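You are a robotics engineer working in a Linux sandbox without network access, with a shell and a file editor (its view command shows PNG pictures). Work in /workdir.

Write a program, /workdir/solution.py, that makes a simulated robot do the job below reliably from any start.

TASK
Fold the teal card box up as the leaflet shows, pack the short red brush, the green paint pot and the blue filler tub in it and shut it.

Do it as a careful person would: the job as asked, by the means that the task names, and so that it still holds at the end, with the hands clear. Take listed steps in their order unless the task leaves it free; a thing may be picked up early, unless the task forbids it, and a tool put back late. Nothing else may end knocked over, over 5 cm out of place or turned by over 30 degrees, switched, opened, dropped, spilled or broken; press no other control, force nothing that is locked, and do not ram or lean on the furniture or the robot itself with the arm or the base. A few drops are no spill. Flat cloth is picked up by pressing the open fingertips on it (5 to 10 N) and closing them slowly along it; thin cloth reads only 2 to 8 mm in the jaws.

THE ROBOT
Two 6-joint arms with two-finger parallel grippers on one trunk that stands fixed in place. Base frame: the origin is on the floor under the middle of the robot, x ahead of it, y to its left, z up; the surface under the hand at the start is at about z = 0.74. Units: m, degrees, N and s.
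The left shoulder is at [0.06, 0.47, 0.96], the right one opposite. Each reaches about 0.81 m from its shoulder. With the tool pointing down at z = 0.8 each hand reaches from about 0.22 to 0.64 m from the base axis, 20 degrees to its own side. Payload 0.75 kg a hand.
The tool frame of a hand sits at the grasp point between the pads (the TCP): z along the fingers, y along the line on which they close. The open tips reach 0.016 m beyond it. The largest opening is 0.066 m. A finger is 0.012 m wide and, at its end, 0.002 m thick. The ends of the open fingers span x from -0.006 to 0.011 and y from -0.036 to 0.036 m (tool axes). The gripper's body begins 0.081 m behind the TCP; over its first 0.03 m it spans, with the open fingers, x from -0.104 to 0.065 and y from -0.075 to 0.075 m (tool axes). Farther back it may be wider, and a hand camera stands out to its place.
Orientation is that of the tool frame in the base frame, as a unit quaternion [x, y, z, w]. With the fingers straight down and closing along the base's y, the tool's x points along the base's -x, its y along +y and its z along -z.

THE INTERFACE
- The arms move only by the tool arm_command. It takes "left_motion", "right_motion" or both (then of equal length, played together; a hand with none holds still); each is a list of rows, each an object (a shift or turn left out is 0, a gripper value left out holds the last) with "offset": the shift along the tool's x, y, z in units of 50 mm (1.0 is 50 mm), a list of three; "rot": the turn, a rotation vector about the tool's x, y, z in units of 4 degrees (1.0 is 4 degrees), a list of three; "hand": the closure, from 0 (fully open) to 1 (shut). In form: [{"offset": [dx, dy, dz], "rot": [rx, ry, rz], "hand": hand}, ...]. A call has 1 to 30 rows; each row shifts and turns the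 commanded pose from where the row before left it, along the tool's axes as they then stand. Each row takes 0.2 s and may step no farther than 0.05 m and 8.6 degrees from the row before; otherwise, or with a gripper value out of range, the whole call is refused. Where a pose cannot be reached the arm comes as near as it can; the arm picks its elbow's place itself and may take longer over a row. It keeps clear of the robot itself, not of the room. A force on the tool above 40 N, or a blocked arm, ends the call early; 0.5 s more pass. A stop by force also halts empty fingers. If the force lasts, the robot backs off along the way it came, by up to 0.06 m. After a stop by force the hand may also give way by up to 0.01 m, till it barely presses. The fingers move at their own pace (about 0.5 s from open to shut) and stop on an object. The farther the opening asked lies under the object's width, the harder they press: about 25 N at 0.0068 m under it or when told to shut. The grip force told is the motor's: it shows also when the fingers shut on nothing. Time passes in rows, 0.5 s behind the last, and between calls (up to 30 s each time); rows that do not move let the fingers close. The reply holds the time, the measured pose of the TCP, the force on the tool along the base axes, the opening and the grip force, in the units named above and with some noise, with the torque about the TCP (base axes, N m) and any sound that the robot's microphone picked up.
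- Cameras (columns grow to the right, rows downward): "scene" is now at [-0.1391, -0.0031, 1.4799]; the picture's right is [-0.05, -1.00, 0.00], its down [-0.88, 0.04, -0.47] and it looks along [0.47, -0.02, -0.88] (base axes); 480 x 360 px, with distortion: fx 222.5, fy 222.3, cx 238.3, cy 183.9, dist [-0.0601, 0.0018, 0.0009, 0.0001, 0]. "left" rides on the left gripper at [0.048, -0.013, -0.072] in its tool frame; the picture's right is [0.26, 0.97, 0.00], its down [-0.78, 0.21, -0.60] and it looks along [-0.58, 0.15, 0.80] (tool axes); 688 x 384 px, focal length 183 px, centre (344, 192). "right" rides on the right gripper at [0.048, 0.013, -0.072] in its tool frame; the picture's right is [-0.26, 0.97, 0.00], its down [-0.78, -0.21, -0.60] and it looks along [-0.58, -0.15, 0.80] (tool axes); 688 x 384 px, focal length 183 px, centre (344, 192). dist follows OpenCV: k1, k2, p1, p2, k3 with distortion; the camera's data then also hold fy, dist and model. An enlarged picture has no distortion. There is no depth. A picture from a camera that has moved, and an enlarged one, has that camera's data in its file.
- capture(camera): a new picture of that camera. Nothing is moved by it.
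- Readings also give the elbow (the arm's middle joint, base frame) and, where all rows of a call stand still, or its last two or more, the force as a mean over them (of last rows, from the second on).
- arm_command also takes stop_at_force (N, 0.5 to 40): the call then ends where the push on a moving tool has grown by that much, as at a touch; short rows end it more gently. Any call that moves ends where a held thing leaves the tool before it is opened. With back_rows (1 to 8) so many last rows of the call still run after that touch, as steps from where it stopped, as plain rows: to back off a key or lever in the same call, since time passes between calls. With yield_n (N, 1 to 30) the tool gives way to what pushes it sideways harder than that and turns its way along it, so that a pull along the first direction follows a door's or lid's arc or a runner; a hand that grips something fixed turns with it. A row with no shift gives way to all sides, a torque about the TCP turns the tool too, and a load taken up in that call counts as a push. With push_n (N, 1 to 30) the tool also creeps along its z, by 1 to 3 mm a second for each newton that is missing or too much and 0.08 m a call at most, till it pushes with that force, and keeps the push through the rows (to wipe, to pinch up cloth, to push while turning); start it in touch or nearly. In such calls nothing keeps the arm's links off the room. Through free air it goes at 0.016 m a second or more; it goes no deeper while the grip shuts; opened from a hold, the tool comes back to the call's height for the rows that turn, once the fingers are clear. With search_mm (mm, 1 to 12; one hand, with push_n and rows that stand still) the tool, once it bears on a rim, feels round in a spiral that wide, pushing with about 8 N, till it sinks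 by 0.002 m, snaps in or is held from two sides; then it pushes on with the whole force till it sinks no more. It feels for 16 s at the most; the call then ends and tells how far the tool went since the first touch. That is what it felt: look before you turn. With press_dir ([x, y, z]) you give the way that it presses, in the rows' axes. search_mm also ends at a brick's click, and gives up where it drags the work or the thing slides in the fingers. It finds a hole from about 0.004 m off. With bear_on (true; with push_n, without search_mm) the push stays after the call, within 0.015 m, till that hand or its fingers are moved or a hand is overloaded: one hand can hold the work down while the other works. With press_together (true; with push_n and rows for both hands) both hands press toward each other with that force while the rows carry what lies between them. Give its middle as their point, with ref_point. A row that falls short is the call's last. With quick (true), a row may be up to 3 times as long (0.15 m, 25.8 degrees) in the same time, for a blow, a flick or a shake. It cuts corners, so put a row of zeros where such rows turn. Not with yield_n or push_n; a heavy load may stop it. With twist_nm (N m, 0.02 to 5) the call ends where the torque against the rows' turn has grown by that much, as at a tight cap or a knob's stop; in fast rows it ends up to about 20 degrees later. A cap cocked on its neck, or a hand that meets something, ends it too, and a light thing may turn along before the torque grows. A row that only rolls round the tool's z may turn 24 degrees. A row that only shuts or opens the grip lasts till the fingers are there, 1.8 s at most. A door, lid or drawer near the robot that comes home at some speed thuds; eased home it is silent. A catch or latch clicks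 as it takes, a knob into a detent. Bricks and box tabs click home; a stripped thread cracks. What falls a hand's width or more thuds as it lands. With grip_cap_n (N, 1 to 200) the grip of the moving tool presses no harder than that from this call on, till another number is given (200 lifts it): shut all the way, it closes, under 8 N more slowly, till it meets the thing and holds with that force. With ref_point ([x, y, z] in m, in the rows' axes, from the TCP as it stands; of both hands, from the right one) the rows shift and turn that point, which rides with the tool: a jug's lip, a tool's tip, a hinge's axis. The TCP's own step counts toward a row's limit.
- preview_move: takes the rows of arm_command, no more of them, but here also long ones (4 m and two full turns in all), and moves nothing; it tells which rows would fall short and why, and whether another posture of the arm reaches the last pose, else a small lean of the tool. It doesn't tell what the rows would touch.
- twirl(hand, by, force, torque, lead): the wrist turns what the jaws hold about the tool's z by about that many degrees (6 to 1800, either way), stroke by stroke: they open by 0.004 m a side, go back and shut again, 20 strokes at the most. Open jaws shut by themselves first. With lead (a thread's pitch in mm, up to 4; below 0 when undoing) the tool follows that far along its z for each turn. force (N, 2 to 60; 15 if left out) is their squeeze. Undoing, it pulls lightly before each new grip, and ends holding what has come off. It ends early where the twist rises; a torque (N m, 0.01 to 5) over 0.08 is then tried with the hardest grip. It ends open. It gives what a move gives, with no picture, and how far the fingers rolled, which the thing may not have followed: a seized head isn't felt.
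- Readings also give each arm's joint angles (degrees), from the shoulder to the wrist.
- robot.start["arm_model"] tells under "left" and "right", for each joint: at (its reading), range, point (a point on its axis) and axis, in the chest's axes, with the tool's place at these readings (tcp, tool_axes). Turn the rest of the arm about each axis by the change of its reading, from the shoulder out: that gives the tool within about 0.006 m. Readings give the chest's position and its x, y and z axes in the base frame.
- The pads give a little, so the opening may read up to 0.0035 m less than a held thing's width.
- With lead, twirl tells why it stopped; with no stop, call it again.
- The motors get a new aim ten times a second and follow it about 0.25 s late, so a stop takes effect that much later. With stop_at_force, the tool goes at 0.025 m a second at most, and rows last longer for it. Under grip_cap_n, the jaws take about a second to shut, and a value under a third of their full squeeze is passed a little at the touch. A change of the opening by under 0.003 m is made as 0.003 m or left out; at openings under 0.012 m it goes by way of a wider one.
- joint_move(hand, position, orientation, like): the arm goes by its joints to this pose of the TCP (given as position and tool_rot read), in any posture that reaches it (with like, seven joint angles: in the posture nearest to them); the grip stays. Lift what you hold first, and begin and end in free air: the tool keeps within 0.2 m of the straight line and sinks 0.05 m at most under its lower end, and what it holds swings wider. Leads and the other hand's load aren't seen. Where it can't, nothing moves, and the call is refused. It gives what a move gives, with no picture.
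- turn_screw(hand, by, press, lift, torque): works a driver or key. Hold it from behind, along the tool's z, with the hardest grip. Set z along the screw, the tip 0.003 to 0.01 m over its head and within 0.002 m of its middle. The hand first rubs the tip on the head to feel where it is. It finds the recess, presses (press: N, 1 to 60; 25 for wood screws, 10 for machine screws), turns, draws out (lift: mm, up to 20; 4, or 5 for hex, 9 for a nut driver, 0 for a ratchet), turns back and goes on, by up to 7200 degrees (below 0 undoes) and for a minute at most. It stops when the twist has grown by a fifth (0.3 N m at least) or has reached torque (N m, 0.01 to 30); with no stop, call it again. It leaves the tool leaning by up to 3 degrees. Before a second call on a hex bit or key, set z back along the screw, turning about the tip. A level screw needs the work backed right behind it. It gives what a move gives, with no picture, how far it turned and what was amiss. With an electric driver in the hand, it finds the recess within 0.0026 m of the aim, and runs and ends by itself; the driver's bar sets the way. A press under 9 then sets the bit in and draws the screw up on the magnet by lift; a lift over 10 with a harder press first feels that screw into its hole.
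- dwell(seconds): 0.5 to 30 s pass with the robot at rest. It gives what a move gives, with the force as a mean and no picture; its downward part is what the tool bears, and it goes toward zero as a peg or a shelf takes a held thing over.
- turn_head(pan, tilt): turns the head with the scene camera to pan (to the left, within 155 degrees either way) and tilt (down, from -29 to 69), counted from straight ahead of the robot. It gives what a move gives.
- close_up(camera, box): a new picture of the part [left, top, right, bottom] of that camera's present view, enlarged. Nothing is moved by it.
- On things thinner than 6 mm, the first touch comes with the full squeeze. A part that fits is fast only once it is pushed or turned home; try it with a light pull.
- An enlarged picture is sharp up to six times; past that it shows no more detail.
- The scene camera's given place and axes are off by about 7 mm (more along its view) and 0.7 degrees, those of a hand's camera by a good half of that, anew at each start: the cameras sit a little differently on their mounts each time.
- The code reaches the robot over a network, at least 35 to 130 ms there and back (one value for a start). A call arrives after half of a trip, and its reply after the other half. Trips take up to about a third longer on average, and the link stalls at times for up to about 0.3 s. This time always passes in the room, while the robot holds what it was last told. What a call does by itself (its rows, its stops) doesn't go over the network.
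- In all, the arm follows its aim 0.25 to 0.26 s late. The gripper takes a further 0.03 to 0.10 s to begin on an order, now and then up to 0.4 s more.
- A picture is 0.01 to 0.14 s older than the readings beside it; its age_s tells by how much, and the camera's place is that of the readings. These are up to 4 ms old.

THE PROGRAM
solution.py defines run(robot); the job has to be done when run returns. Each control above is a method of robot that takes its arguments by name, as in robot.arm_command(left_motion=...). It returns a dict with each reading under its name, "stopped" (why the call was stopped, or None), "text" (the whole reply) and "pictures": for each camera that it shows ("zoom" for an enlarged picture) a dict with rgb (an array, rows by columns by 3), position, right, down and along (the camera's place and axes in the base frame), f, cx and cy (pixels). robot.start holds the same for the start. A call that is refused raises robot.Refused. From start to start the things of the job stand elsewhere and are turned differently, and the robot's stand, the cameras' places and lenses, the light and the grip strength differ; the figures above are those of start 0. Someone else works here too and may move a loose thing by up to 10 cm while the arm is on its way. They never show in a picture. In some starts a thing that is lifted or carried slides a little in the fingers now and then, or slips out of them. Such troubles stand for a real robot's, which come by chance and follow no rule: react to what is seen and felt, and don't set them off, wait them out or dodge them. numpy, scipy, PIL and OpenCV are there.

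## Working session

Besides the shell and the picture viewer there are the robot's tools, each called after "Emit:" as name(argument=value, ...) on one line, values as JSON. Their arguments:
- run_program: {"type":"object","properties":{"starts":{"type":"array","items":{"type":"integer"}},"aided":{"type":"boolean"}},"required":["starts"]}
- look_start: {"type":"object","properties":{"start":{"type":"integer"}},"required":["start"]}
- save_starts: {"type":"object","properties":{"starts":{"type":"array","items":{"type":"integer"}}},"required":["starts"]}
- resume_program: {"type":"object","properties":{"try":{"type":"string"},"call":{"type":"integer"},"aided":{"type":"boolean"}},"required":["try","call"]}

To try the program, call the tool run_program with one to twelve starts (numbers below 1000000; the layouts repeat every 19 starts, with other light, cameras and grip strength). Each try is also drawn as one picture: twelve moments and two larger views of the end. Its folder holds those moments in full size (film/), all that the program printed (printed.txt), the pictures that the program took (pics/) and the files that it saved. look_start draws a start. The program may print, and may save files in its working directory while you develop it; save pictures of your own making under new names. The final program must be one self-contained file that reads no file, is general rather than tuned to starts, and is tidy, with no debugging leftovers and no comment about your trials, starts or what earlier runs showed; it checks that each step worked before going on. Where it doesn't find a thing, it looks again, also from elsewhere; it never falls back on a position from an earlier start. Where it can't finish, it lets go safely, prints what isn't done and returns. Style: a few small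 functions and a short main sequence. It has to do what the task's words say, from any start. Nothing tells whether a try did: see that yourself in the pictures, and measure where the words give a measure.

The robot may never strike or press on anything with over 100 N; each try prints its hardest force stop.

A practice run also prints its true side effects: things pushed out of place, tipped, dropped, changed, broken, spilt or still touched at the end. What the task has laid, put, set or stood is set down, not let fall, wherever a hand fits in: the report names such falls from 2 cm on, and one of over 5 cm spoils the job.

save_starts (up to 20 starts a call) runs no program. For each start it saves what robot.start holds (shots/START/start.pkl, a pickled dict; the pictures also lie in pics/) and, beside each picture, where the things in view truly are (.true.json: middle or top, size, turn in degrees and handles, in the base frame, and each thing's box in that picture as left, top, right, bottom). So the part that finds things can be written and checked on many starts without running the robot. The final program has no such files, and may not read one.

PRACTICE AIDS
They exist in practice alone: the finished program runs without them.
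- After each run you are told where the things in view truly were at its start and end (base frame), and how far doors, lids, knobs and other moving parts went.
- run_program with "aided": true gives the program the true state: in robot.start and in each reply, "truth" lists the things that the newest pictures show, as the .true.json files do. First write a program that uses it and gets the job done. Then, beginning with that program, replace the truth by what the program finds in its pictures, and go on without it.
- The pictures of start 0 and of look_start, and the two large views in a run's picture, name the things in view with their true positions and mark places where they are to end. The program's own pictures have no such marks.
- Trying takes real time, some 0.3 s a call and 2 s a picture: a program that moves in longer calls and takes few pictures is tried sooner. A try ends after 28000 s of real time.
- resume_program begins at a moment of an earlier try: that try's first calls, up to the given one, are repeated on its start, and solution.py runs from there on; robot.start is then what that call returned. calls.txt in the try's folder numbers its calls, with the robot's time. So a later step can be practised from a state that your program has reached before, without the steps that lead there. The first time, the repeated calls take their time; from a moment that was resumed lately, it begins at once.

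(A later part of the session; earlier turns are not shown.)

```bash
cd /workdir && f() { sed -E 's/box \[ *([-0-9.]+) +([-0-9.]+) +([-0-9.]+) *\] \[ *([-0-9.]+) +([-0-9.]+) +([-0-9.]+) *\]/(\1 \2 \3|\4 \5 \6)/; s/  +/ /g' | cut -c1-140; }; grep "view\|mount\|error\|recentred" runs/061_start81/out.txt | f; sed -n '/== 3/,/== 4/p;/== 9/,/== 10/p' runs/061_start81/out.txt | grep "touch\|\. up\|held\|under\|top" | f | head -22; sed -n '/== 12/,$p' runs/061_start81/out.txt | grep "\] \. " | f | head -5; grep -h recentred runs/061*/out.txt | awk 'NR%2==0' | sed -E 's/.*edges//' | tr '\n' ' '
```

```text
right mount [-3.2 1.8 -1.8] [ -0.5 -0.8 0.6 1.6 2.1 1.2 -3.8 -236.9]
right view 150 [ 9.6 6. -0.6 -1.7 -1.4 4.7] [ 0.3 -0. -0. 0. 0.1 0.1]
right mount [-3.2 2. -2.5] [-0.8 -2.6 1.1 0.5 -0.6 -0.2 0.5 0.9]
right view 213 [-2.4 0.2 -2.2 -0.8 -0.2 -0.2] [ 0. 0.6 -0. -0.3 -0.2 -0. ]
right error [ 0.5 0.7 -0.8 -4. -0.1 -0.8 5.5 5.7 -1.8 -0.2 0.1 0. ]
left mount [ 8.3 -4.1 -4.3] [ -1. -0.1 38.2 -182.6 0.2 0.3 -0.6 2.4]
left view 245 [-0.6 3.6 0.4 2.5 -5.1 -2.2] [-0.1 0.1 -0.1 0. -0.1 0. ]
left mount [ 8.4 -4.2 -5. ] [ 0.9 -0.8 -0.5 0.9 0.3 -1.3 -0.7 1.4]
left view 224 [11.2 3.1 -3.9 -0.8 0.2 -0.1] [ 1.3 0.8 0.3 -0.5 0.4 -0.1]
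left error [ 0. 0.1 0.1 -5.3 0.2 -0.9 -4.1 -0.1 -1.6 0. -0.1 0. ]
recentred [-0.7 -2.8] edges 239.3 305.2 [-9.8 -5.5 0. ]
right view 299 [-0.4 2.7 0.7 -0.5 -0.1 -0.2] [ 0.2 1.1 0.1 -0.4 0.1 -0. ]
right view 139 [-1.2 1.6 1. 0.3 0.1 0.5] [-1. 0.7 0.5 0.1 -0.2 0.3]
right view 200 [-1.6 0.6 0.7 0.4 0.2 0.2] [-0.9 0.3 0.2 0.2 0.1 0.1]
right view 261 [ 0.9 0.6 1.2 -0.2 0.4 -0. ] [ 0.8 0.1 0.5 -0.1 0.3 -0. ]
right error [ 1.3 -0.3 0.6 -4. -0.5 0.2 13.9 5.9 -1.3 -0.4 -0.2 0. ]
left view 340 [ 3.7 1.3 0.3 -0.5 0.4 -0.1] [ 2. 0.8 -0.1 -0.3 0.3 -0.1]
left view 189 [-0.3 -0.5 0.5 0.4 -0. -0.3] [-0.2 -0.3 0.1 0.3 -0. -0.2]
left view 208 [ 0.3 -1.9 0.3 0.5 0.4 -0. ] [ 0.2 -1.4 0.2 0.4 0.2 0. ]
left view 310 [ 0.9 -0.5 0.6 0.2 0. -0.2] [ 0.7 -0.3 0.4 0.1 0. -0.1]
left error [ 1. -0.1 0.5 -5. 0.1 -0. 7.6 0.5 -1.1 0.2 -0.5 0. ]
recentred [-10.8 -3.2] edges 228.6 302.0 [ 1. -2.5 0. ]
[128] . touch (321.2 -73.5 0.2|0.1 -0. -7.1) fS=0 | gap 66.0 err [-3.3 1.5 0.9] F [-19. -5. 2.]
[129] . up 15 [41.2 9.8] (320.1 -73.5 0.1|0.1 0.1 -7.9) fS=11 | gap 66.0 err [-3.7 -0.7 -3.7] F [-20. -5. 3.]
[130] . held 25 [36.3 15.3] (318. -73.8 0.1|0.1 0. -9.3) fS=19 | gap 66.0 err [-4.9 -3.9 -6.2] F [-18. -2. -0.]
[134] . under (318. -73.9 -0.|0.1 0.1 -9.3) fS=4 | gap 61.6 err [1. 0.8 0.8] F [-12. -4. 1.]
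[136] . top 135/143 (316.4 -73.7 0.|0.1 0.1 -10.2) fS=138 | gap 24.8 err [-0.6 0.4 1.4] F [-4. -1. -2.]
[137] . top 136 (316.4 -73.7 0.1|0.1 0.1 -10.2) fS=139 | gap 25.4 err [4.2 1.8 4.6] F [-7. -4. 1.]
[138] . top 140 (316.4 -73.7 0.|0.2 0.1 -10.2) fS=143 | gap 24.2 err [5.6 1.8 6.2] F [-5. -2. -5.]
[139] . top 143 (316.3 -73.7 0.1|0.1 0.1 -10.2) fS=146 | gap 24.0 err [5.7 1.8 6.7] F [-4. 0. -8.]
[305] . touch (333.6 81.3 0.2|0. -0.1 -0.5) fW=0 | gap 65.6 err [-3.4 2.5 0.3] F [-24. -8. 11.]
[306] . up 15 [32.8 7.3] (335.3 81.1 0.|0. -0.1 -1.4) fW=10 | gap 66.0 err [-4.1 0.9 -3.5] F [-23. -6. 11.]
[307] . held 23 [27.1 10. ] (339.5 80.9 0.2|0.1 -0. -3.3) fW=15 | gap 66.0 err [-6.7 -3.1 -7.5] F [-22. -6. 9.]
[311] . under (339.7 80.8 0.2|0.1 -0. -3.4) fW=0 | gap 62.0 err [ 2.2 -1.2 0.5] F [-14. -4. 2.]
[313] . top 136/104 (340.5 80.3 0.4|0.1 0. -3.8) fW=0 | gap 23.2 err [-14.5 2. -7.7] F [-4. -4. 5.]
[314] . top 125 (340.5 80.3 0.4|0.1 0. -3.8) fW=0 | gap 23.2 err [-12.9 5.6 -5.3] F [-3. -3. 4.]
[315] . top 116 (340.5 80.3 0.4|0.1 0. -3.8) fW=0 | gap 23.2 err [-12.5 5. -4.7] F [-3. -3. 6.]
[316] . top 107 (340.5 80.3 0.4|0.1 0. -3.8) fW=0 | gap 23.2 err [-12.5 5.4 -3.3] F [-2. -2. 5.]
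[333] . touch (341. 79.5 0.3|0.1 0.1 -3.7) fW=0 | gap 65.8 err [-0.9 2. 0.3] F [-23. -7. 7.]
[334] . up 15 [34.1 7.4] (343.9 79.2 0.2|0.1 -0. -5.1) fW=10 | gap 66.0 err [-2.9 -0.9 -3.5] F [-24. -7. 11.]
[335] . held 22 [29.6 10.5] (347. 78.2 0.2|0.1 -0. -6.7) fW=15 | gap 66.0 err [-4.2 -4.2 -7.1] F [-23. -6. 9.]
[339] . under (347.9 78.3 0.2|0.1 -0.1 -7.) fW=0 | gap 61.0 err [ 2.7 -0.9 0.4] F [-14. -4. 4.]
[341] . top 132/104 (348.5 77.8 0.1|-0. -0. -7.4) fW=1 | gap 23.6 err [-13.6 2.2 -6.3] F [-6. -7. 7.]
[342] . top 125 (348.5 77.7 0.2|0.1 -0.1 -7.4) fW=1 | gap 23.6 err [-13.3 3.3 -5.4] F [-4. -4. 6.]
[462] . gripped (381. 99.2 -0.2|-0. -0. -0.) F=90 | gap 8.6 err [-0.4 2.4 0.6] F [ 0. -0. -1.]
[469] . gripped (345.5 10.9 -0.1|-0. -0. -0.4) F=90 | gap 8.6 err [-2.7 0. -0. ] F [-0. 2. 2.]
[471] . tipped (349.5 13.1 5.5|-3.5 -0.2 0.3) B=7? | gap 8.6 err [0.2 1.5 0.1] F [-0. -0. 0.]
[473] . under (350.2 16.3 0.4|0.1 -0.1 0.2) B=0? | gap 61.6 err [ 3. -4.2 -2.1] F [-4. 1. -4.]
[475] . stand (349.8 16.3 0.2|-0.2 0. -0.) B=-1 | gap 61.8 err [-5.3 -0.8 -3.7] F [-5. -9. 5.]
 233.0 347.5 [-3.4 -1.4  0. ]  248.9 443.6 [-1.3  4.   0. ]  242.1 345.4 [6.7 4.3 0. ]  227.8 396.8 [4.1 0.8 0. ]  229.1 342.7 [2.8 5.  0. ]  225.4 445.0 [6.7 3.3 0. ]  231.8 502.7 [-0.2 -2.6  0. ]  239.3 305.2 [-9.8 -5.5  0. ]  236.9 294.8 [-4.   2.9  0. ] 
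```

```bash
cd /workdir && ls && wc -l src/* && cat mk && cat src/a_geo* src/b_box*
```

```text
C0.pkl
__pycache__
an1.py
an10.py
an11.py
an2.py
an3.py
an4.py
an5.py
an6.py
an7.py
an8.py
an9.py
cases.pkl
dev.py
dry.py
e.py
ev1.py
ev2.py
ev3.py
ev4.py
ev5.py
ev6.py
exp
geo.py
kin.py
lib.py
mk
mont.py
o
old
oo
pics
rect.py
runs
shots
sm
solution.py
src
srch.py
stands.pkl
start0
sub.py
t1.py
t2.py
t3.py
t4.py
t5.py
t6.py
t7.py
t8.py
t9.py
top.py
truth.py
tv.py
v
vis.py
  112 src/a_geo.py
  114 src/b_box.py
  235 src/c_vis.py
  244 src/d_arm.py
  132 src/e_look.py
  389 src/f_ops.py
  218 src/g_job.py
  106 src/x_dev.py
 1550 total
#!/usr/bin/env python3
# mk STOP [runprefix stage]  |  mk final
import sys,glob,base64,zlib,pickle,py_compile,re
files=sorted(glob.glob('/workdir/src/*.py'))
if sys.argv[1]=='final':
    s=''.join(l for f in files if 'x_dev' not in f for l in open(f) if not l.rstrip().endswith('#dev')); s=re.sub(r'\n{4,}','\n\n\n',s)
else:
    s=''.join(open(f).read() for f in files); r=None
    if len(sys.argv)>2:
        f=sorted(glob.glob(f'/workdir/runs/{sys.argv[2]}*/ck_{sys.argv[3]}.pkl'))[-1]; b=open(f,'rb').read(); r=base64.b64encode(zlib.compress(b)).decode(); print(f.split('/')[-2],'call',pickle.loads(b)['n'])
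    s+=f'\nSTOP={int(sys.argv[1])}\nRESUME={r!r}\n'
open('/workdir/solution.py','w').write(s); py_compile.compile('/workdir/solution.py',doraise=True)
from contextlib import suppress

import cv2
import numpy as np
from scipy.ndimage import map_coordinates
from scipy.optimize import least_squares
from scipy.spatial import ConvexHull
from scipy.spatial.transform import Rotation


class Trouble(Exception):
    """A move or a step did not come off."""


# ---------------------------------------------------------------- geometry (mm, degrees)

TABLE = 740.0
X, Y, Z = np.eye(3)


def cos(degrees):
    return np.cos(np.radians(degrees))


def sin(degrees):
    return np.sin(np.radians(degrees))


def unit(v):
    return np.asarray(v, float) / np.linalg.norm(v, axis=-1, keepdims=True)


def heading(v):
    return np.degrees(np.arctan2(v[1], v[0]))


def turn(axis, degrees):
    return Rotation.from_rotvec(np.asarray(axis, float) * np.radians(degrees)).as_matrix()


def rotvec(R):
    return Rotation.from_matrix(R).as_rotvec(degrees=True)


def orthonormal(R):
    U, _, V = np.linalg.svd(R)
    return U @ V


def pose(p=(0, 0, 0), R=np.eye(3)):
    T = np.eye(4)
    T[:3, :3], T[:3, 3] = R, p
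    return T


def on_table(x, y, yaw=0):
    return pose((x, y, TABLE), turn(Z, yaw))


def about(point, axis, degrees):
    R = turn(axis, degrees)
    return pose(point - R @ np.asarray(point, float), R)


def aim(p, fingers, closing):
    z = unit(fingers)
    y = unit(closing - z * (z @ closing))
    return pose(p, np.array([np.cross(y, z), y, z]).T)


def inv(T):
    return pose(-T[:3, :3].T @ T[:3, 3], T[:3, :3].T)


def apply(T, P):
    return np.asarray(P, float) @ T[:3, :3].T + T[:3, 3]


def nudge(x):
    return pose(x[:3], turn(x[3:6], 1))


def raised(T, height):
    return pose(height * Z) @ T


def difference(A, B):
    return np.r_[B[:3, 3] - A[:3, 3], rotvec(B[:3, :3] @ A[:3, :3].T)]


def distance(A, B):
    return np.linalg.norm(B[:3, 3] - A[:3, 3])


def between(A, B, t):
    d = difference(A, B) * t
    return pose(A[:3, 3] + d[:3], turn(d[3:], 1) @ A[:3, :3])


def line(A, B, step, swing=6):
    n = int(max(distance(A, B) / step, np.linalg.norm(difference(A, B)[3:]) / swing)) + 1
    return [between(A, B, (i + 1) / n) for i in range(n)]


def keyed(*keys):
    """Rows of numbers running evenly from key to key; each key but the first begins with its count of rows."""
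    rows = [np.array(keys[0], float)]
    for count, *key in keys[1:]:
        rows += list(np.linspace(rows[-1], key, count + 1)[1:])
    return rows


# ---------------------------------------------------------------- the box

CARD = 2.8
FAR, NEAR = 'far', 'near'


def panels():
    """Each panel's parent, a point on its crease, the way it extends from there, and its outline in the flat blank."""
    def mirrored(half):
        return half + [(-u, v) for u, v in half[::-1]]

    table = {
        'base': (None, None, None, mirrored([(86.5, 86.5), (86.5, -86.5)])),
        'front wall': ('base', (0, 86.5), (0, 1), mirrored([(88, 131.8), (88, 86.5)])),
        'wall top': ('front wall', (0, 131.8), (0, 1), mirrored([(84, 138.5), (84, 131.8)])),
        'inner wall': ('wall top', (0, 138.5), (0, 1), mirrored(
            [(29.5, 183.5), (31, 186.5), (63.5, 186.5), (65, 183.5), (81.3, 183.5), (84, 138.5)])),
        'back wall': ('base', (0, -86.5), (0, -1), mirrored([(86, -86.5), (86, -131.4)])),
        'lid': ('back wall', (0, -131.4), (0, -1), mirrored([(82.2, -131.4), (82.2, -295)])),
        'flap': ('lid', (0, -295), (0, -1), mirrored([(77, -295), (65.2, -331.5)]))}
    for where, s in (FAR, 1), (NEAR, -1):
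        for name, parent, (u, v), (du, dv), outline in [
                ('side', 'base', (86.5, 0), (1, 0), [(86.5, 85), (131.7, 85), (131.7, -84.5), (86.5, -84.5)]),
                ('front ear', f'{where} side', (86.5, 83.3), (0, 1),
                 [(89.5, 144), (120, 144), (130, 124), (130, 83.3), (89.5, 83.3)]),
                ('back ear', f'{where} side', (86.5, -83), (0, -1),
                 [(89.5, -83), (130, -83), (130, -117), (120, -136), (89.5, -136)]),
                ('wing', 'lid', (81.9, -213), (1, 0),
                 [(81.9, -138), (95, -143.5), (105, -156), (118.6, -179), (118.6, -274), (81.9, -288)])]:
            table[f'{where} {name}'] = parent, (s * u, v), (s * du, dv), [(s * a, b) for a, b in outline][::s]
    return table


PANELS = panels()
SLOTS = [[(30, 83.3), (30, 79), (65.5, 79), (65.5, 83.3)][::-1], [(-30, 83.3), (-30, 79), (-65.5, 79), (-65.5, 83.3)]]


def rim(outline, hole=False):
    """Points along an outline of the flat blank, each with the direction that leads off the card."""
    corners, points = np.array(outline, float), []
    sense = np.sign(cv2.contourArea(corners.astype(np.float32), True)) * (-1 if hole else 1)
    for a, b in zip(corners, np.roll(corners, -1, 0)):
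        t = unit(b - a)
        points += [[*(a + t * s), 0, sense * t[1], -sense * t[0], 0] for s in np.arange(3, np.linalg.norm(b - a) - 2.9, 3)]
    return np.array(points)


RIMS = {name: rim(panel[3]) for name, panel in PANELS.items()}
RIMS['base'] = np.vstack([rim(slot, True) for slot in SLOTS])
HULLS = {name: ConvexHull(panel[3]).equations for name, panel in PANELS.items()}


def family(name):
    return [name] + [member for child, panel in PANELS.items() if panel[0] == name for member in family(child)]


def extent(name):
    """How far a panel reaches from its crease."""
    _, point, way, outline = PANELS[name]
    return ((np.array(outline) - point) @ way).max()


class Box:
    """Where the box stands and how far each crease is bent."""

    def __init__(self, T):
        self.T, self.angle = T, dict.fromkeys(list(PANELS)[1:], 0.0)

    def is_at(self, T, reach, swing):
        return distance(self.T, T) < reach and abs(difference(self.T, T)[5]) < swing

    @staticmethod
    def flat_crease(name):
        _, point, way, _ = PANELS[name]
        return pose((*point, CARD / 2), np.array([[*way, 0], [-way[1], way[0], 0], Z]).T)

    def crease(self, name):
        """Frame on the crease: x toward the unbent panel, z to the inside of the box."""
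        return self.panel(PANELS[name][0]) @ self.flat_crease(name)

    def panel(self, name):
        if name == 'base':
            return self.T
        return self.crease(name) @ pose(R=turn(-Y, self.angle[name])) @ inv(self.flat_crease(name))

    def face(self, name, eye):
        """The frame of that face of a panel which is turned to the eye."""
        T = self.panel(name)
        return T @ pose(CARD * (apply(inv(T), eye)[2] > 0) * Z)

    def outlines(self, eye):
        return [apply(self.face(name, eye), [(u, v, 0) for u, v in panel[3]]) for name, panel in PANELS.items()]

    def covers(self, eye, P, own):
        """Whether a panel other than a point's own lies between the eye and the point."""
        hit = np.zeros(len(P), bool)
        for name, hull in HULLS.items():
            back = inv(self.panel(name))
            start, ends = apply(back, eye) - CARD / 2 * Z, apply(back, P) - CARD / 2 * Z
            share = start[2] / (start[2] - ends[:, 2] + 1e-9)
            through = (start + share[:, None] * (ends - start))[:, :2]
            hit |= (own != name) & (share > 0) & (share < 1) & ((through @ hull[:, :2].T + hull[:, 2]).max(1) < 0)
        return hit

    def edges(self, eye, names=tuple(PANELS), cut=False):
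        """Visible points where the teal faces end, or on the brown cut, with the ways off the card and along it."""
        parts, own = [], []
        for name in names:
            T, points = self.panel(name) @ pose(CARD / 2 * Z) if cut else self.face(name, eye), RIMS[name]
            parts.append([apply(T, points[:, :3]), points[:, 3:] @ T[:3, :3].T, np.cross(points[:, 3:], Z) @ T[:3, :3].T])
            own += [name] * len(points)
        edges = np.concatenate(parts, 1)
        return edges[:, ~self.covers(eye, edges[0], np.array(own))]
```

```bash
cd /workdir && cat src/d_arm* src/f_ops*
```

```text
# ---------------------------------------------------------------- arms

TIP = pose((2.5, 0, 16))
DOWN = aim((0, 0, 0), -Z, Y)
JOINTS = [0, 1, 3, 4, 5, 6]
STIFFNESS = np.array([1.35, 4.7, 3.5, 0.55, 2.1, 0.4])


class Step:
    """A pose of the fingertips, the opening, the force exerted at a point of the hand, and a twist (N mm)."""

    def __init__(self, T, gap=None, force=(0, 0, 0), at=(0, 0, 0), twist=(0, 0, 0)):
        self.T, self.gap = T, gap
        self.force, self.at, self.twist = np.array([force, at, twist], float)


class Arm:
    """An arm with a model of its soft joints and of how far their readings are off."""

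    def __init__(self, robot, name):
        self.robot, self.name, self.side = robot, name, 1 if name == 'left' else -1
        model, chest = robot.start['arm_model'][name], np.array(robot.start['chest position'])
        self.at, self.range = np.array(model['at'])[JOINTS], np.array(model['range'])[JOINTS]
        self.points, self.axes = (np.array(model['point'])[JOINTS] + chest) * 1000, unit(np.array(model['axis'])[JOINTS])
        self.home = pose((model['tcp'] + chest) * 1000, orthonormal(np.array(model['tool_axes']).T)) @ TIP
        self.error, self.lead, self.views, self.clicks = np.zeros(12), np.zeros(6), [], 0
        self.read(robot.start)
        self.aimed = self.q
        self.lose_command()
        self.mount, self.mount_found = inv(self.told) @ Picture(robot.start['pictures'][name]).T, False

    def chain(self, q):
        T, points, axes = np.eye(4), [], []
        for point, axis, angle in zip(self.points, self.axes, q - self.at):
            points.append(apply(T, point))
            axes.append(T[:3, :3] @ axis)
            T = T @ about(point, axis, angle)
        return T @ self.home, np.array(points), np.array(axes)

    def solve(self, T, q):
        for _ in range(40):
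            F, points, axes = self.chain(q)
            e = difference(F, T) * [1, 1, 1, 3, 3, 3]
            if np.linalg.norm(e) < 0.02:
                break
            J = np.vstack([np.cross(axes, F[:3, 3] - points).T * np.pi / 180, 3 * axes.T])
            step = np.linalg.solve(J.T @ J + 1e-3 * np.eye(6), J.T @ e)
            q = np.clip(q + step / max(1, abs(step).max() / 20), *self.range.T)
        return q, np.linalg.norm(e)

    def base(self, error):
        return about(np.array([350.0, 0, TABLE]), np.r_[error[9:11], 0], 1) @ pose(error[6:9])

    def true_pose(self, q, error=None):
        error = self.error if error is None else error
        return self.base(error) @ self.chain(q + error[:6])[0]

    def joints_for(self, T, q):
        q, miss = self.solve(inv(self.base(self.error)) @ T, q + self.error[:6])
        if miss > 1:
            raise Trouble(f'the {self.name} hand cannot reach {T[:3, 3].round()}')
        return q - self.error[:6]

    def posture(self, T):
        """Joints for a pose, with the elbow up and the wrist bent down."""
        swing = -self.side * heading(T[:3, 3] - 216 * T[:3, 2] - self.points[0])
        roll = (swing + self.side * (heading(T[:3, 1]) - 90) + 180) % 360 - 180
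        return self.joints_for(T, np.array([swing, 15, 85, 0, 75, roll]))

    def overreach(self, T):
        """How much farther from the shoulder than is good a pose puts the wrist."""
        return max(0, np.linalg.norm(T[:3, 3] - 216 * T[:3, 2] - self.points[1]) - 580)

    def read(self, reply):
        def get(key):
            return np.array(reply[f'{self.name}_{key}'])
        self.told = pose(get('position') * 1000, Rotation.from_quat(get('tool_rot')).as_matrix()) @ TIP
        self.q = self.solve(self.told, get('joint angles')[JOINTS])[0]
        self.gap, self.grip = get('finger_gap') * 1000, get('grip_force')
        self.clicks += str(reply.get('heard')).count('click')

    def lose_command(self):
        """Estimate the commanded pose, which a stop leaves unknown."""
        self.command, self.adrift = self.chain(self.q - 0.85 * self.slack(self.q)[0])[0], True

    @property
    def T(self):
        return self.true_pose(self.q)

    @property
    def goal(self):
        return self.true_pose(self.aimed)

    def slack(self, q):
        """How far each joint sags under the arm's weight, and how far it trails for friction."""
        F, p, axes = self.chain(q)
        hand = F[:3, 3] - 130 * F[:3, 2]

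        def lever(j, point):
            return np.cross(point - p[j], -Z) @ axes[j] / 100
        shoulder = 0.8 * lever(1, (p[1] + p[2]) / 2) + 0.8 * lever(1, (p[2] + p[4]) / 2) + lever(1, hand)
        sag = np.array([0, 0.07 + 0.137 * shoulder, 0.4, 0.6 * lever(3, hand), 0.06 + 0.43 * lever(4, hand), 0])
        return sag, np.array([0.33, 0.2 + 0.06 * abs(shoulder), 0.48, 0.25, 0.2, 0.35])

    def command_for(self, step):
        """The pose to ask for, so that the soft joints come to the step's pose and exert its force."""
        q = self.joints_for(step.T, self.aimed)
        self.lead, self.aimed = np.clip(self.lead + (q - self.aimed) * 12, -1, 1), q
        sag, play = self.slack(q)
        F, points, axes = self.chain(q)
        torque = (np.cross(axes, apply(F, step.at) - points) @ step.force + axes @ step.twist) / 1000
        return self.chain(np.clip(q - sag + play * self.lead + torque / STIFFNESS, *self.range.T))[0]

    def rows_to(self, command, gap, count):
        start, rows = self.command @ inv(TIP), []
        poses = [between(start, command @ inv(TIP), i / count) for i in range(count + 1)]
        for A, B in zip(poses, poses[1:]):
            shift = inv(A) @ B
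            rows.append({'offset': list(shift[:3, 3] / 50), 'rot': list(rotvec(shift[:3, :3]) / 4)})
            if gap is not None:
                rows[-1]['hand'] = float(np.clip(1 - gap / 66, 0, 1))
        self.command = command
        return rows

    def follow(self, steps):
        play({self: steps})

    def go(self, *poses, gap=None, step=25):
        poses = [self.goal, *poses]
        self.follow([Step(T, gap) for A, B in zip(poses, poses[1:]) for T in line(A, B, step)])

    def route(self, T, gap=None, height=75):
        """Up to a height over the table, across by the joints, and down to the pose."""
        def lifted(P):
            return raised(P, max(0, TABLE + height - P[2, 3]))
        up, over = lifted(self.goal), lifted(T)
        start, end = self.joints_for(up, self.aimed), self.posture(over)
        count = int(max(abs(end - start).max() / 7, distance(up, over) / 35)) + 2
        across = [lifted(self.true_pose(q)) for q in np.linspace(start, end, count)[1:]]
        return [Step(P) for P in line(self.goal, up, 20)] + [Step(P, gap) for P in across + line(over, T, 20)]

    def travel(self, T, gap=None, height=75):
        self.follow(self.route(T, gap, height))

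    def way_out(self):
        """Stop pressing, open a little, and back out along the fingers."""
        return [Step(self.goal, max(self.gap, 30))] * 3 + [Step(self.goal @ pose(-h * Z)) for h in (4, 12, 25, 45)]

    def withdraw(self):
        self.follow(self.way_out())

    def jump(self, T):
        """Go to a pose by the joints, after which the commanded pose is known again."""
        q = self.posture(T)
        tcp = self.chain(q)[0] @ inv(TIP)
        self.read(self.robot.joint_move(hand=self.name, position=list(tcp[:3, 3] / 1000), like=list(np.insert(q, 2, 0)),
                                        orientation=list(Rotation.from_matrix(tcp[:3, :3]).as_quat())))
        self.aimed, self.command, self.adrift = q, tcp @ TIP, False

    def picture(self):
        pic = Picture(self.robot.capture(camera=self.name)['pictures'][self.name])
        pic.T = self.T @ self.mount
        return pic

    def find_mount(self):
        """Correct the hand camera's place by the corners of the fingertips, seen against the card."""
        pic = Picture(self.robot.close_up(camera=self.name, box=[244, 110, 444, 222])['pictures']['zoom'])
        dark = np.all([image < share * np.median(image[:, 280:400]) for image, share in ((pic.teal, 0.55), (pic.rgb[..., 1], 0.85))], 0)
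        labels = cv2.connectedComponents(cv2.morphologyEx(dark.astype(np.uint8), cv2.MORPH_OPEN, np.ones((3, 3))))[1]
        corners, found = np.array([[x, y * self.gap / 2, 0] for y in (-1, 1) for x in (5, -5)]), []
        for sign in -1, 1:
            column, row = pic.pixel(np.array([0, sign * (self.gap / 2 + 2), -14]), self.mount).astype(int).clip(30)
            patch = labels[row - 30:row + 30, column - 30:column + 30]
            if not patch.any():
                return
            points = np.argwhere(labels == np.bincount(patch[patch > 0]).argmax())[:, ::-1]
            for across, down in ((1, -0.7), (1, 0.28)) if sign != self.side else ((0.5, -0.8), (1, -0.15)):
                reach = points @ unit([-sign * across, down])
                found.append(points[reach > reach.max() - 0.7].mean(0))
        fit = least_squares(lambda x: (pic.pixel(corners, pose(x) @ self.mount) - found).ravel(), np.zeros(3), loss='soft_l1')
        print(self.name, 'mount', fit.x.round(1), fit.fun.round(1))  #dev
        if abs(fit.fun).max() < 7 and np.linalg.norm(fit.x) < 14:
            self.mount, self.mount_found = pose(fit.x) @ self.mount, True

    def calibrate(self, blank):
        """Learn where the hand truly is from its camera's view of the flat blank."""
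        pic = self.picture()
        fit = locate_camera(pic, pic.T, blank, (30, 20, 12, 8, 5, 3, 2, 2))
        if fit:
            spread = np.linalg.inv(fit[1]) * 6 + np.diag([0.4, 0.4, 0.4, 0.15, 0.15, 0.15]) ** 2
            self.views.append((self.q, fit[0], np.linalg.cholesky(np.linalg.inv(spread)).T))
            before = difference(self.T, fit[0] @ inv(self.mount))  #dev
            self.refit()
            print(self.name, 'view', fit[2], before.round(1), difference(self.T, fit[0] @ inv(self.mount)).round(1))  #dev
        else: print(self.name, 'view FAILED')  #dev

    def refit(self):
        """Fit the joints' errors and the base's to the views, leaving out those that disagree with the rest."""
        prior = np.array([1.5, 1, 1, 2.5, 2.5, 2.5, 10, 10, 10, 0.5, 0.5, 1])

        def miss(error):
            out = [error / prior]
            for q, camera, weight in self.views:
                D = inv(self.true_pose(q, error) @ self.mount) @ camera
                out.append(weight @ np.r_[D[:3, 3], rotvec(D[:3, :3])])
            return np.concatenate(out)
        self.error = least_squares(miss, np.zeros(12), loss='soft_l1', f_scale=2).x
        gaps = [distance(self.true_pose(q) @ self.mount, camera) for q, camera, _ in self.views]
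        if max(gaps, default=0) > 7:
            print('DROPPED view', gaps)  #dev
            del self.views[np.argmax(gaps)]
            self.refit()


def play(paths):
    """Take one arm or both through their steps, in time with each other."""
    arms, before, length = list(paths), [arm.aimed for arm in paths], max(map(len, paths.values()), default=0)
    try:
        todo = [[(arm.command_for(step), step.gap) for arm, step in zip(arms, steps)]
                for steps in zip(*(path + path[-1:] * (length - len(path)) for path in paths.values()))]
    except Trouble:
        for arm, q in zip(arms, before):
            arm.aimed = q
        raise
    while todo:
        rows, done = [], []
        for i, targets in enumerate(todo):
            count = max(len(line(arm.command @ inv(TIP), T @ inv(TIP), 48, 8.4)) for arm, (T, _) in zip(arms, targets))
            if rows and len(rows) + count > 30:
                break
            rows += zip(*(arm.rows_to(T, gap, count) for arm, (T, gap) in zip(arms, targets)))
            done += [i + 1] * count
        reply = arms[0].robot.arm_command(**{f'{arm.name}_motion': list(part) for arm, part in zip(arms, zip(*rows))})
        stop = reply['stopped'] or 'out of reach' * ('out of reach' in reply['text'])
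        for arm in arms:
            arm.read(reply)
            if stop:
                arm.lose_command()
        if stop and 'left the tool' not in stop:
            for arm in arms:
                arm.aimed = arm.q
            raise Trouble(f'a move fell short: {stop}')
        todo = todo[done[int(stop.split()[3]) - 1] - 1 if stop else done[-1]:]

# ---------------------------------------------------------------- hand movements

class Fork:
    """Poses of an open hand astride a crease, given by one fingertip in the crease's frame."""

    def __init__(self, box, name, camera, along=0, tilt=0, finger=1):
        self.box, self.name, self.along, self.tilt, self.finger, self.sink = box, name, along, tilt, finger, 0
        self.outer = np.sign(self.frame[:3, 1] @ camera)

    @property
    def frame(self):
        return self.box.crease(self.name) @ pose((0, self.along, -self.sink))

    def at(self, x, z, lean, gap, fx=0, fz=0):
        tip = np.array([0, self.finger * self.outer * gap / 2, 0])
        floor = (2 + (gap + 2) * (self.finger < 0)) * sin(lean) + 5 * sin(self.tilt) - 0.4
        hand = pose((x, 0, max(z, floor)), turn(Y, lean) @ turn(X, -self.outer * self.tilt)) @ aim(0, -Z, self.outer * X)
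        return Step(self.frame @ hand @ pose(-tip), gap, self.frame[:3, :3] @ (fx, 0, fz), tip)

    def on_edge(self, length, angle, lean, gap, inward=0, along=0, overlap=0):
        """The fingertip at the edge of a panel bent by an angle, or past the edge by an overlap."""
        R = turn(-Y, angle)
        x, _, z = R @ (length, 0, -CARD / 2) - turn(-Y, max(angle, 90 - lean)) @ X * overlap
        fx, _, fz = R @ (-inward, 0, along)
        return self.at(x, z, lean, gap, fx, fz)

    def tip_of(self, arm):
        return apply(inv(self.frame) @ arm.T, (0, self.finger * self.outer * arm.gap / 2, 0))[::2]

    def angle_of(self, arm):
        return heading(self.tip_of(arm)) + np.degrees(CARD / 2 / np.linalg.norm(self.tip_of(arm)))


class Holder:
    """A hand that keeps the box on the table."""

    def __init__(self, arm, T, force):
        self.arm, self.T, self.force = arm, T, force

    def step(self, share=1):
        return Step(self.T, None, -share * self.force * Z)

    def against(self, arm, steps):
        """Hold against the other hand's sideways push while it takes its steps."""
        def counter(step):
            push = -0.7 * step.force * [1, 1, 0]
            lever = (apply(step.T, step.at) - self.T[:3, 3]) * [1, 1, 0]
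            return Step(self.T, None, push - self.force * Z, twist=np.cross(lever, push))
        play({arm: steps, self.arm: [counter(step) for step in steps]})


class Hands(Workplace):
    """The movements that the job is made of."""

    def hover(self, arm, T, gap):
        """Come over a pose given in the box's frame, and see that the box hasn't been moved meanwhile."""
        before = self.box.T
        arm.travel(before @ raised(T, 62 - T[2, 3]), gap)
        self.look()
        if distance(before, self.box.T) > 15:
            raise Trouble('the box has been moved')
        return self.box.T @ T

    def pin(self, arm, u, v, tilt, force=23, gap=58, swing=0):
< truncated lines 309-386 >
...key) for key in keyed((0.5, 0), (2, 0, 2), (2, 0, 14))])
            self.look(20)
            self.rep('off', arm, fork.name)  #dev
            if self.box.angle[fork.name]:
                return
        raise Trouble('the fingertip slips off the edge')

    def sweep(self, holder, arm, fork, top, overlap, lean, hold):
        """Get a fingertip under a panel's edge, fold the panel over, and hold it there while the crease sets."""
        length = extent(fork.name)

        def behind(angle, along):
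            return fork.on_edge(length, angle, lean, 24, 0, along, overlap)
        arm.go(fork.at(length + 8, 6, 8, 60).T, gap=60, step=8)
        holder.against(arm, [fork.at(x, 0, 8, 60, -inward, -down) for x, inward, down in
                             keyed((length + 8, 0, 1), (2, length + 7, 0, 3), (4, length - 3, 9, 2))])
        self.rep('under', arm, fork.name)  #dev
        holder.against(arm, [fork.on_edge(length, *key) for key in keyed(
            (12, 8, 60, 11, 3, 6), (4, 30, 8, 60, 7, 4, overlap), (4, 55, 10, 50, 2, 4, overlap),
            (5, 85, 14, 36, 0, 4.5, overlap), (10, top - 4, lean, 24, 0, 6, overlap))])
        self.box.angle[fork.name] = aimed = top - 4
        self.look(20)
        self.rep(f'top {fork.angle_of(arm):.0f}/{top:.0f}', arm, fork.name)  #dev
        for _ in range(3):
            if abs(top - fork.angle_of(arm)) > 2:
                aimed += np.clip(top - fork.angle_of(arm), -8, 12)
                holder.against(arm, [behind(aimed, 6)] * 2)
                self.rep(f'top {fork.angle_of(arm):.0f}', arm, fork.name)  #dev
        self.robot.dwell(seconds=hold)
        holder.against(arm, [behind(*key) for key in keyed((top, 5), (7, 0.55 * top, 0))])
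        arm.go(raised(arm.goal, 40))
        self.box.angle[fork.name] = 0.665 * (top - 11)

    def fold_ear(self, arm, name, radius, top=143):
        """Push an ear round its upright crease with one fingertip, low down so that its wall stays upright."""
        fork = Fork(self.box, PANELS[name][0], arm.side * Y, tilt=15)
        hinge = self.box.crease(name)[:3, 3] * [1, 1, 0] + (TABLE + 11) * Z
        inward, forward = -fork.frame[:3, 0], self.box.crease(name)[:3, 0]
        hand = fork.at(0, 0, 4, 0).T[:3, :3]
        finger = np.array([(a * (5 + 0.3 * s), b * fork.outer * (2 + 0.38 * s), -s)
                           for a in (1, -1) for b in (0, 1) for s in (0, 28)]) @ hand.T

        def behind(angle, gap, clear, force):
            along, normal = forward * cos(angle) + inward * sin(angle), inward * cos(angle) - forward * sin(angle)
            tip = hinge + min(radius, radius + 0.47 * angle) * along - normal * ((finger @ normal).max() + CARD / 2 + clear)
            at = fork.outer * gap / 2 * Y
            return Step(pose(tip, hand) @ pose(-at), gap, force * normal, at)
        arm.travel(behind(-55, 62, 2, 0).T, 62)
        arm.follow([behind(*key) for key in keyed((-55, 62, 2, 0), (5, -10, 62, 0, 0.5), (6, 40, 44, 0, 1.2),
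                                                  (6, 90, 30, 0, 1), (7, top, 24, 0, 1.5))])
        self.rep('top', arm, name, PANELS[name][0])  #dev
        self.robot.dwell(seconds=7)
        arm.follow([behind(*key) for key in keyed((top, 24, 0, 1), (7, 75, 24, 3, 0))])
        arm.go(raised(arm.goal, 45))
        self.box.angle[name] = 0.665 * (top - 11)

    def slip_under(self, grip, arm, fork, length, tipping):
        """Tip the box by the wall that is gripped, and put a fingertip under the edge that rises."""
        level, steps = self.box.T, [fork.at(x, 3, 40, 62) for x in np.linspace(length + 14, length - 8, 6)]
        arm.travel(steps[0].T, 62)
        self.slide(grip, level @ tipping)
        self.rep('tipped', grip.arm, fork.name)  #dev
        arm.follow(steps)
        self.slide(grip, level)
        self.rep('under', arm, fork.name)  #dev

    def stand_up(self, holder, arm, fork, length, hold, top, rest):
        """Raise a wall by the far edge of the panels that hang on it, pushing lightly so that they stay straight."""
        rows, lift = int(length / 25) + 2, 250 / length
        holder.against(arm, [fork.on_edge(length, angle, lean, 62, *more) for angle, lean, *more in keyed(
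            (700 / length, 40, 1, 0.5 * lift, 12), (rows, 25, 40, 0.7 * lift, lift, 12),
            (rows, 50, 40, 0, 0.7 * lift, 12), (rows + 3, top, 25, 0, lift, 24))])
        self.rep('stand', arm, fork.name)  #dev
        self.robot.dwell(seconds=hold)
        holder.against(arm, [fork.on_edge(length, angle, 25, 62, 0, along, overlap) for angle, along, overlap in
                             keyed((top, lift, 24), (rows, rest, 0, 10), (3, rest, 0, -12), (2, rest + 4, 0, -25))])
        self.box.angle[fork.name] = 42

    def roll_over(self, holder, arm, fork):
        """Stand the front wall up and roll its inner wall over the ears, one finger leading and one backing the wall."""
        def rolled(wall, top, bend, radius, lean, gap, force):
            R = turn(-Y, wall + bend)
            hinge = turn(-Y, wall) @ (45.3 * X + turn(-Y, top) @ X * 6.7)
            (x, _, z), (fx, _, fz) = hinge + R @ (radius, 0, -CARD / 2 - 2 * max(sin(wall + bend), 0)), R @ Z * force
            return fork.at(x, z, lean, max(gap, (2 - x) / cos(lean)), min(fx, 0), fz)
        wall = self.box.angle['front wall']
        if self.box.angle['inner wall'] > 20:
            keys = (wall, 40, 90, 36, 40, 62, 0), (9, 90, 70, 100, 30, 20, 42, 3)
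            arm.travel(rolled(*keys[0]).T, 62, height=110)
        else:
            keys = ((wall - 4, 0, 0, 40, 20, 30, 0), (4, wall + 13, 0, 0, 36, 20, 40, 0.5), (7, 90, 0, 0, 36, 20, 60, 3),
                    (7, 90, 30, 45, 34, 20, 51, 6), (6, 90, 55, 80, 24, 20, 44, 8))
            arm.travel(fork.at(97 * cos(wall) + 16, 97 * sin(wall) - 9, 20, 30).T, 30, height=120)
        self.box.angle.update({'wall top': 80, 'inner wall': 100})
        holder.against(arm, [rolled(*key) for key in keyed(
            *keys, (5, 90, 90, 100, 12, 20, 20, 14), (8, 90, 95, 105, 12, 20, 20, 14), (6, 90, 95, 115, 33, 16, 20, 6),
            (4, 90, 95, 135, 35, 6, 20, 5), (4, 90, 95, 150, 38, 0, 20, 5))])
        self.rep(f'rolled {fork.tip_of(arm)}', arm, *FRONT)  #dev

    def click_home(self, holder, arm, fork):
        """Squeeze the inner wall against the front wall, and rock it downward until its tabs click into their slots."""
        def closing(x, z, lean, down, opening=1):
            step = fork.at(x, z, lean, (1.6 - x) * cos(lean) - (47 - z) * sin(min(lean, 0)), 0, -down)
            step.gap *= opening
            return step
        arm.clicks = 0
        holder.against(arm, [closing(*key) for key in keyed((-27, 11, 0, 3), (3, -22, 8, -5, 2), (3, -15, 6, -6, 1), (3, -7, 6, 2, 2))]
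                       + [closing(-7, 6, 2, 2, 0)] * 4)
        self.rep(f'squeezed {fork.tip_of(arm)} {arm.grip}', arm, *FRONT)  #dev
        for lean, down in (-10, 12), (-14, 14), (-18, 16), (-18, 20):
            if not arm.clicks:
                arm.follow([closing(-7, 6, *key, 0) for key in keyed((4, 4), (3, 2, down), (8, lean, down), (4, 0, 8))])
                self.rep(f'rocked {lean}', arm, *FRONT)  #dev
        gap = 30 if arm.clicks else 66
        arm.follow([fork.at(-3 - opening / 2, z, 0, opening) for z, opening in keyed((9, 9), (4, 12, gap), (5, 90, gap))])
        self.rep('out', arm, *FRONT)  #dev
        self.box.angle['front wall'] = 90 if arm.clicks else 50

    def astride(self, arm, wall, lid, reach, u, down=0, squeeze=0):
        """One fingertip on the lid, u from its middle, and the other lower down beside the wing on that side."""
        out, tilt = -arm.side, (-4 if arm.side > 0 else np.interp(wall + lid, (90, 155), (50, 38)))
        top = self.box.T @ pose((0, -86.5, CARD / 2), turn(X, 180 - wall)) @ pose(45 * Y, turn(X, -lid))
        slant, lean = turn(X, wall + lid + tilt - 180), turn(Y, out * 22)
        R = lean @ slant if arm.side > 0 else slant @ lean
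        hand = pose((out * u, reach, CARD / 2 + 5 * abs(slant[1, 2])), R) @ aim(0, -Z, X) @ pose(out * 33 * Y)
        return Step(top @ hand, 66, top[:3, :3] @ (-out * squeeze, 0, -down), out * 33 * Y * np.sign(squeeze - 0.1))

    def press_lid(self, arms, *keys):
        """Take hands astride the lid through keys of its angle, their u, their push and their squeeze."""
        play({arm: [self.astride(arm, 90, lid, 100, *more) for lid, *more in keyed(*keys)] for arm in arms})
        self.box.angle.update({'back wall': 90, 'lid': keyed(*keys)[-1][0]})
        self.rep(f'lid {keys[-1]}', arms[-1], *LID)  #dev

    def swing_lid(self, holder):
        """Stand the back wall up by the lid, and bring the lid forward until its wings are just over the sides."""
        R, wall, lid = self.R, self.box.angle['back wall'] - 12, min(self.box.angle['lid'], 34)
        steps = [self.astride(R, *key) for key in keyed(
            (wall, lid, 190, 52, 0), (3, wall, lid, 150, 52, 0), (5, max(60, wall), lid, 145, 52, 0.5),
            (6, 90, lid, 130, 52, 1.5), (7, 90, 34, 100, 52, 2.5))]
        R.travel(steps[0].T, 66, height=150)
        holder.against(R, steps)
        holder.arm.withdraw()
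        self.box.angle.update({'back wall': 90, 'lid': 35})
        self.rep('swung', R, *LID)  #dev

    def tuck_wings(self):
        """Squeeze the wings together with both hands, and lower the lid until they are between the sides."""
        L, R = self.L, self.R
        L.go(pose((0, 90, 20)) @ L.goal)
        self.look(20)
        ready = self.astride(L, 90, 31, 100, 54).T
        L.travel(pose((0, 160, 60)) @ ready, 66, height=200)
        L.go(pose((0, -5, 60)) @ ready, ready)
        self.press_lid((L, R), (34, 53, 1, 0), (2, 35, 44, 1, 0), (8, 38, 18, 1, 11), (1, 38, 18, 1, 11))
        span = (apply(R.T, 33 * Y) - apply(L.T, -33 * Y)) @ self.box.T[:3, 0]
        print('span', span)  #dev
        if span > 163:
            raise Trouble('the wings have not gone in')
        self.box.angle.update({'far wing': 112, 'near wing': 112})
        self.look(30)
        self.press_lid((L, R), (38, 18, 1, 11), (6, 62, 18, 2, 9), (1, 62, 18, 2, 9), (4, 64, 36, 2, 0))
        L.go(pose((-10, 0, 70)) @ L.goal, pose((-10, 160, 90)) @ L.goal)
        self.box.angle.update({'far wing': 88, 'near wing': 88})
        pic = self.look(40)
        for wing in 'far wing', 'near wing':
            measure(pic, self.box, wing, range(0, 76, 5), 400)
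            if self.box.angle[wing] < 80:
                raise Trouble(f'the {wing} is outside')

    def tuck_flap(self):
        """Push the flap back with the left fingertips while the right hand presses the lid home."""
        def prongs(v, z, push=0):
            return Step(self.box.T @ aim((0, v, z), (0, -sin(40), -cos(40)), -X), 50, -push * self.box.T[:3, 1])
        L, R = self.L, self.R
        L.travel(prongs(135, 62).T, 50, height=110)
        self.press_lid([R], (self.box.angle['lid'], 36, 2), (3, 73, 36, 3))
        self.look(30)
        L.follow([prongs(*key) for key in keyed((125, 60, 0), (3, 92, 59, 0), (4, 78.5, 59, 1.5))])
        self.rep('prongs', L, *LID)  #dev
        self.snap('prongs', (0, 50, 50), 40)  #dev
        self.press_lid([R], (73, 36, 3), (4, 80, 36, 4))
        L.follow([prongs(*key) for key in keyed((78.5, 59), (2, 92, 63), (3, 140, 75))])
        self.press_lid([R], (80, 36, 4), (4, 90, 36, 4))
        self.robot.dwell(seconds=8)
        self.press_lid([R], (90, 36, 4), (3, 90, 38, 0), (4, 82, 42, 0))
        R.go(pose((-30, -50, 60)) @ R.goal)
        self.box.angle.update({'lid': 91, 'flap': 90})

    def grasp(self, thing, farthest):
        """A thing's pose, turned as the left hand best takes it, and how far that hand leans to keep its wrist near."""
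        walls = apply(self.box.T, rim(PANELS['base'][3])[:, :3])[:, :2]
        near = [(other.spine(other.T), other.width / 2) for other in self.things if other is not thing] + [(walls, 5)]

        def cost(choice):
            T, nod = choice
            room = min(np.linalg.norm(thing.low_parts(T, nod) - points, axis=-1).min() - radius for points, radius in near)
            return 5 * self.L.overreach(T @ thing.hold(nod)) - min(room, 22) + abs(heading(T[:3, 0])) / 20 + nod / 3
        yaws = [(heading(thing.T[:3, 0]) + 110) % 180 - 110] if thing.long else range(-100, 61, 20)
        nods = np.interp(max(thing.T[0, 3], farthest), (380, 480), (0, 20)), 28, 38
        return min([(on_table(*thing.T[:2, 3], yaw), nod) for yaw in yaws for nod in nods], key=cost)

    def reach_for(self, thing, farthest):
        """Bring the open left hand over a thing, following it if it has been moved."""
        confirmed = False
        for _ in range(6):
            T, nod = self.grasp(thing, farthest)
            self.L.travel(raised(T @ pose(-1.5 * nod * thing.long * X) @ thing.hold(nod), 55), 66)
            seen = thing.find(self.L.picture(), T[:2, 3], 170)
            print('hand sees', thing.name, None if seen is None else difference(thing.T, seen)[[0, 1, 5]], 'yaw', heading(T[:3, 0]), 'nod', nod)  #dev
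            if seen is not None:
                swung, thing.T = (heading(seen[:3, 0]) - heading(T[:3, 0]) + 90) % 180 - 90, seen
                if distance(T, seen) < 15 and abs(swung * thing.long) < 15:
                    return pose(seen[:3, 3], turn(Z, swung * thing.long) @ T[:3, :3]), nod
            elif confirmed:
                return T, nod
            else:
                self.clear_hands()
                self.find(thing)
                confirmed = distance(T, thing.T) < 8
        raise Trouble(f'the {thing.name} does not stay put')

    def carry(self, thing, T, nod, to):
        """Pick a thing up, take it along just over what is in between, and set it down."""
        def holding():
            return thing.width - 12 < L.gap < thing.width + 3
        L, start, end, box = self.L, T @ thing.hold(nod), to @ thing.hold(nod), self.box.T
        into_box = to[2, 3] > TABLE + 1
        height = 51 if into_box else 42
        L.go(raised(start, 45), start, gap=thing.opening, step=12)
        L.follow([Step(start, 0)] * 4)
        self.rep('grip', L, '-')  #dev
        try:
            if holding():
                L.go(raised(start, height), raised(end, height), step=20)
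            if holding() and into_box:
                self.look()
                L.go(raised(self.box.T @ inv(box) @ end, height))
        finally:
            if holding():
                spot = raised(L.goal, end[2, 3] - L.goal[2, 3])
                L.follow([Step(P) for P in line(L.goal, raised(spot, 8), 15) + line(raised(spot, 8), spot, 3)])
            thing.set_down = holding()
            self.rep('down', L, '-')  #dev
            L.follow([Step(L.goal, thing.width + 14)] * 3 + [Step(raised(L.goal, h)) for h in (5, 15, 35, 55)])


FRONT = ('front wall', 'wall top', 'inner wall', 'far front ear', 'near front ear', 'far side', 'near side')  #dev
LID = ('back wall', 'lid', 'flap', 'far wing', 'near wing')  #dev
```

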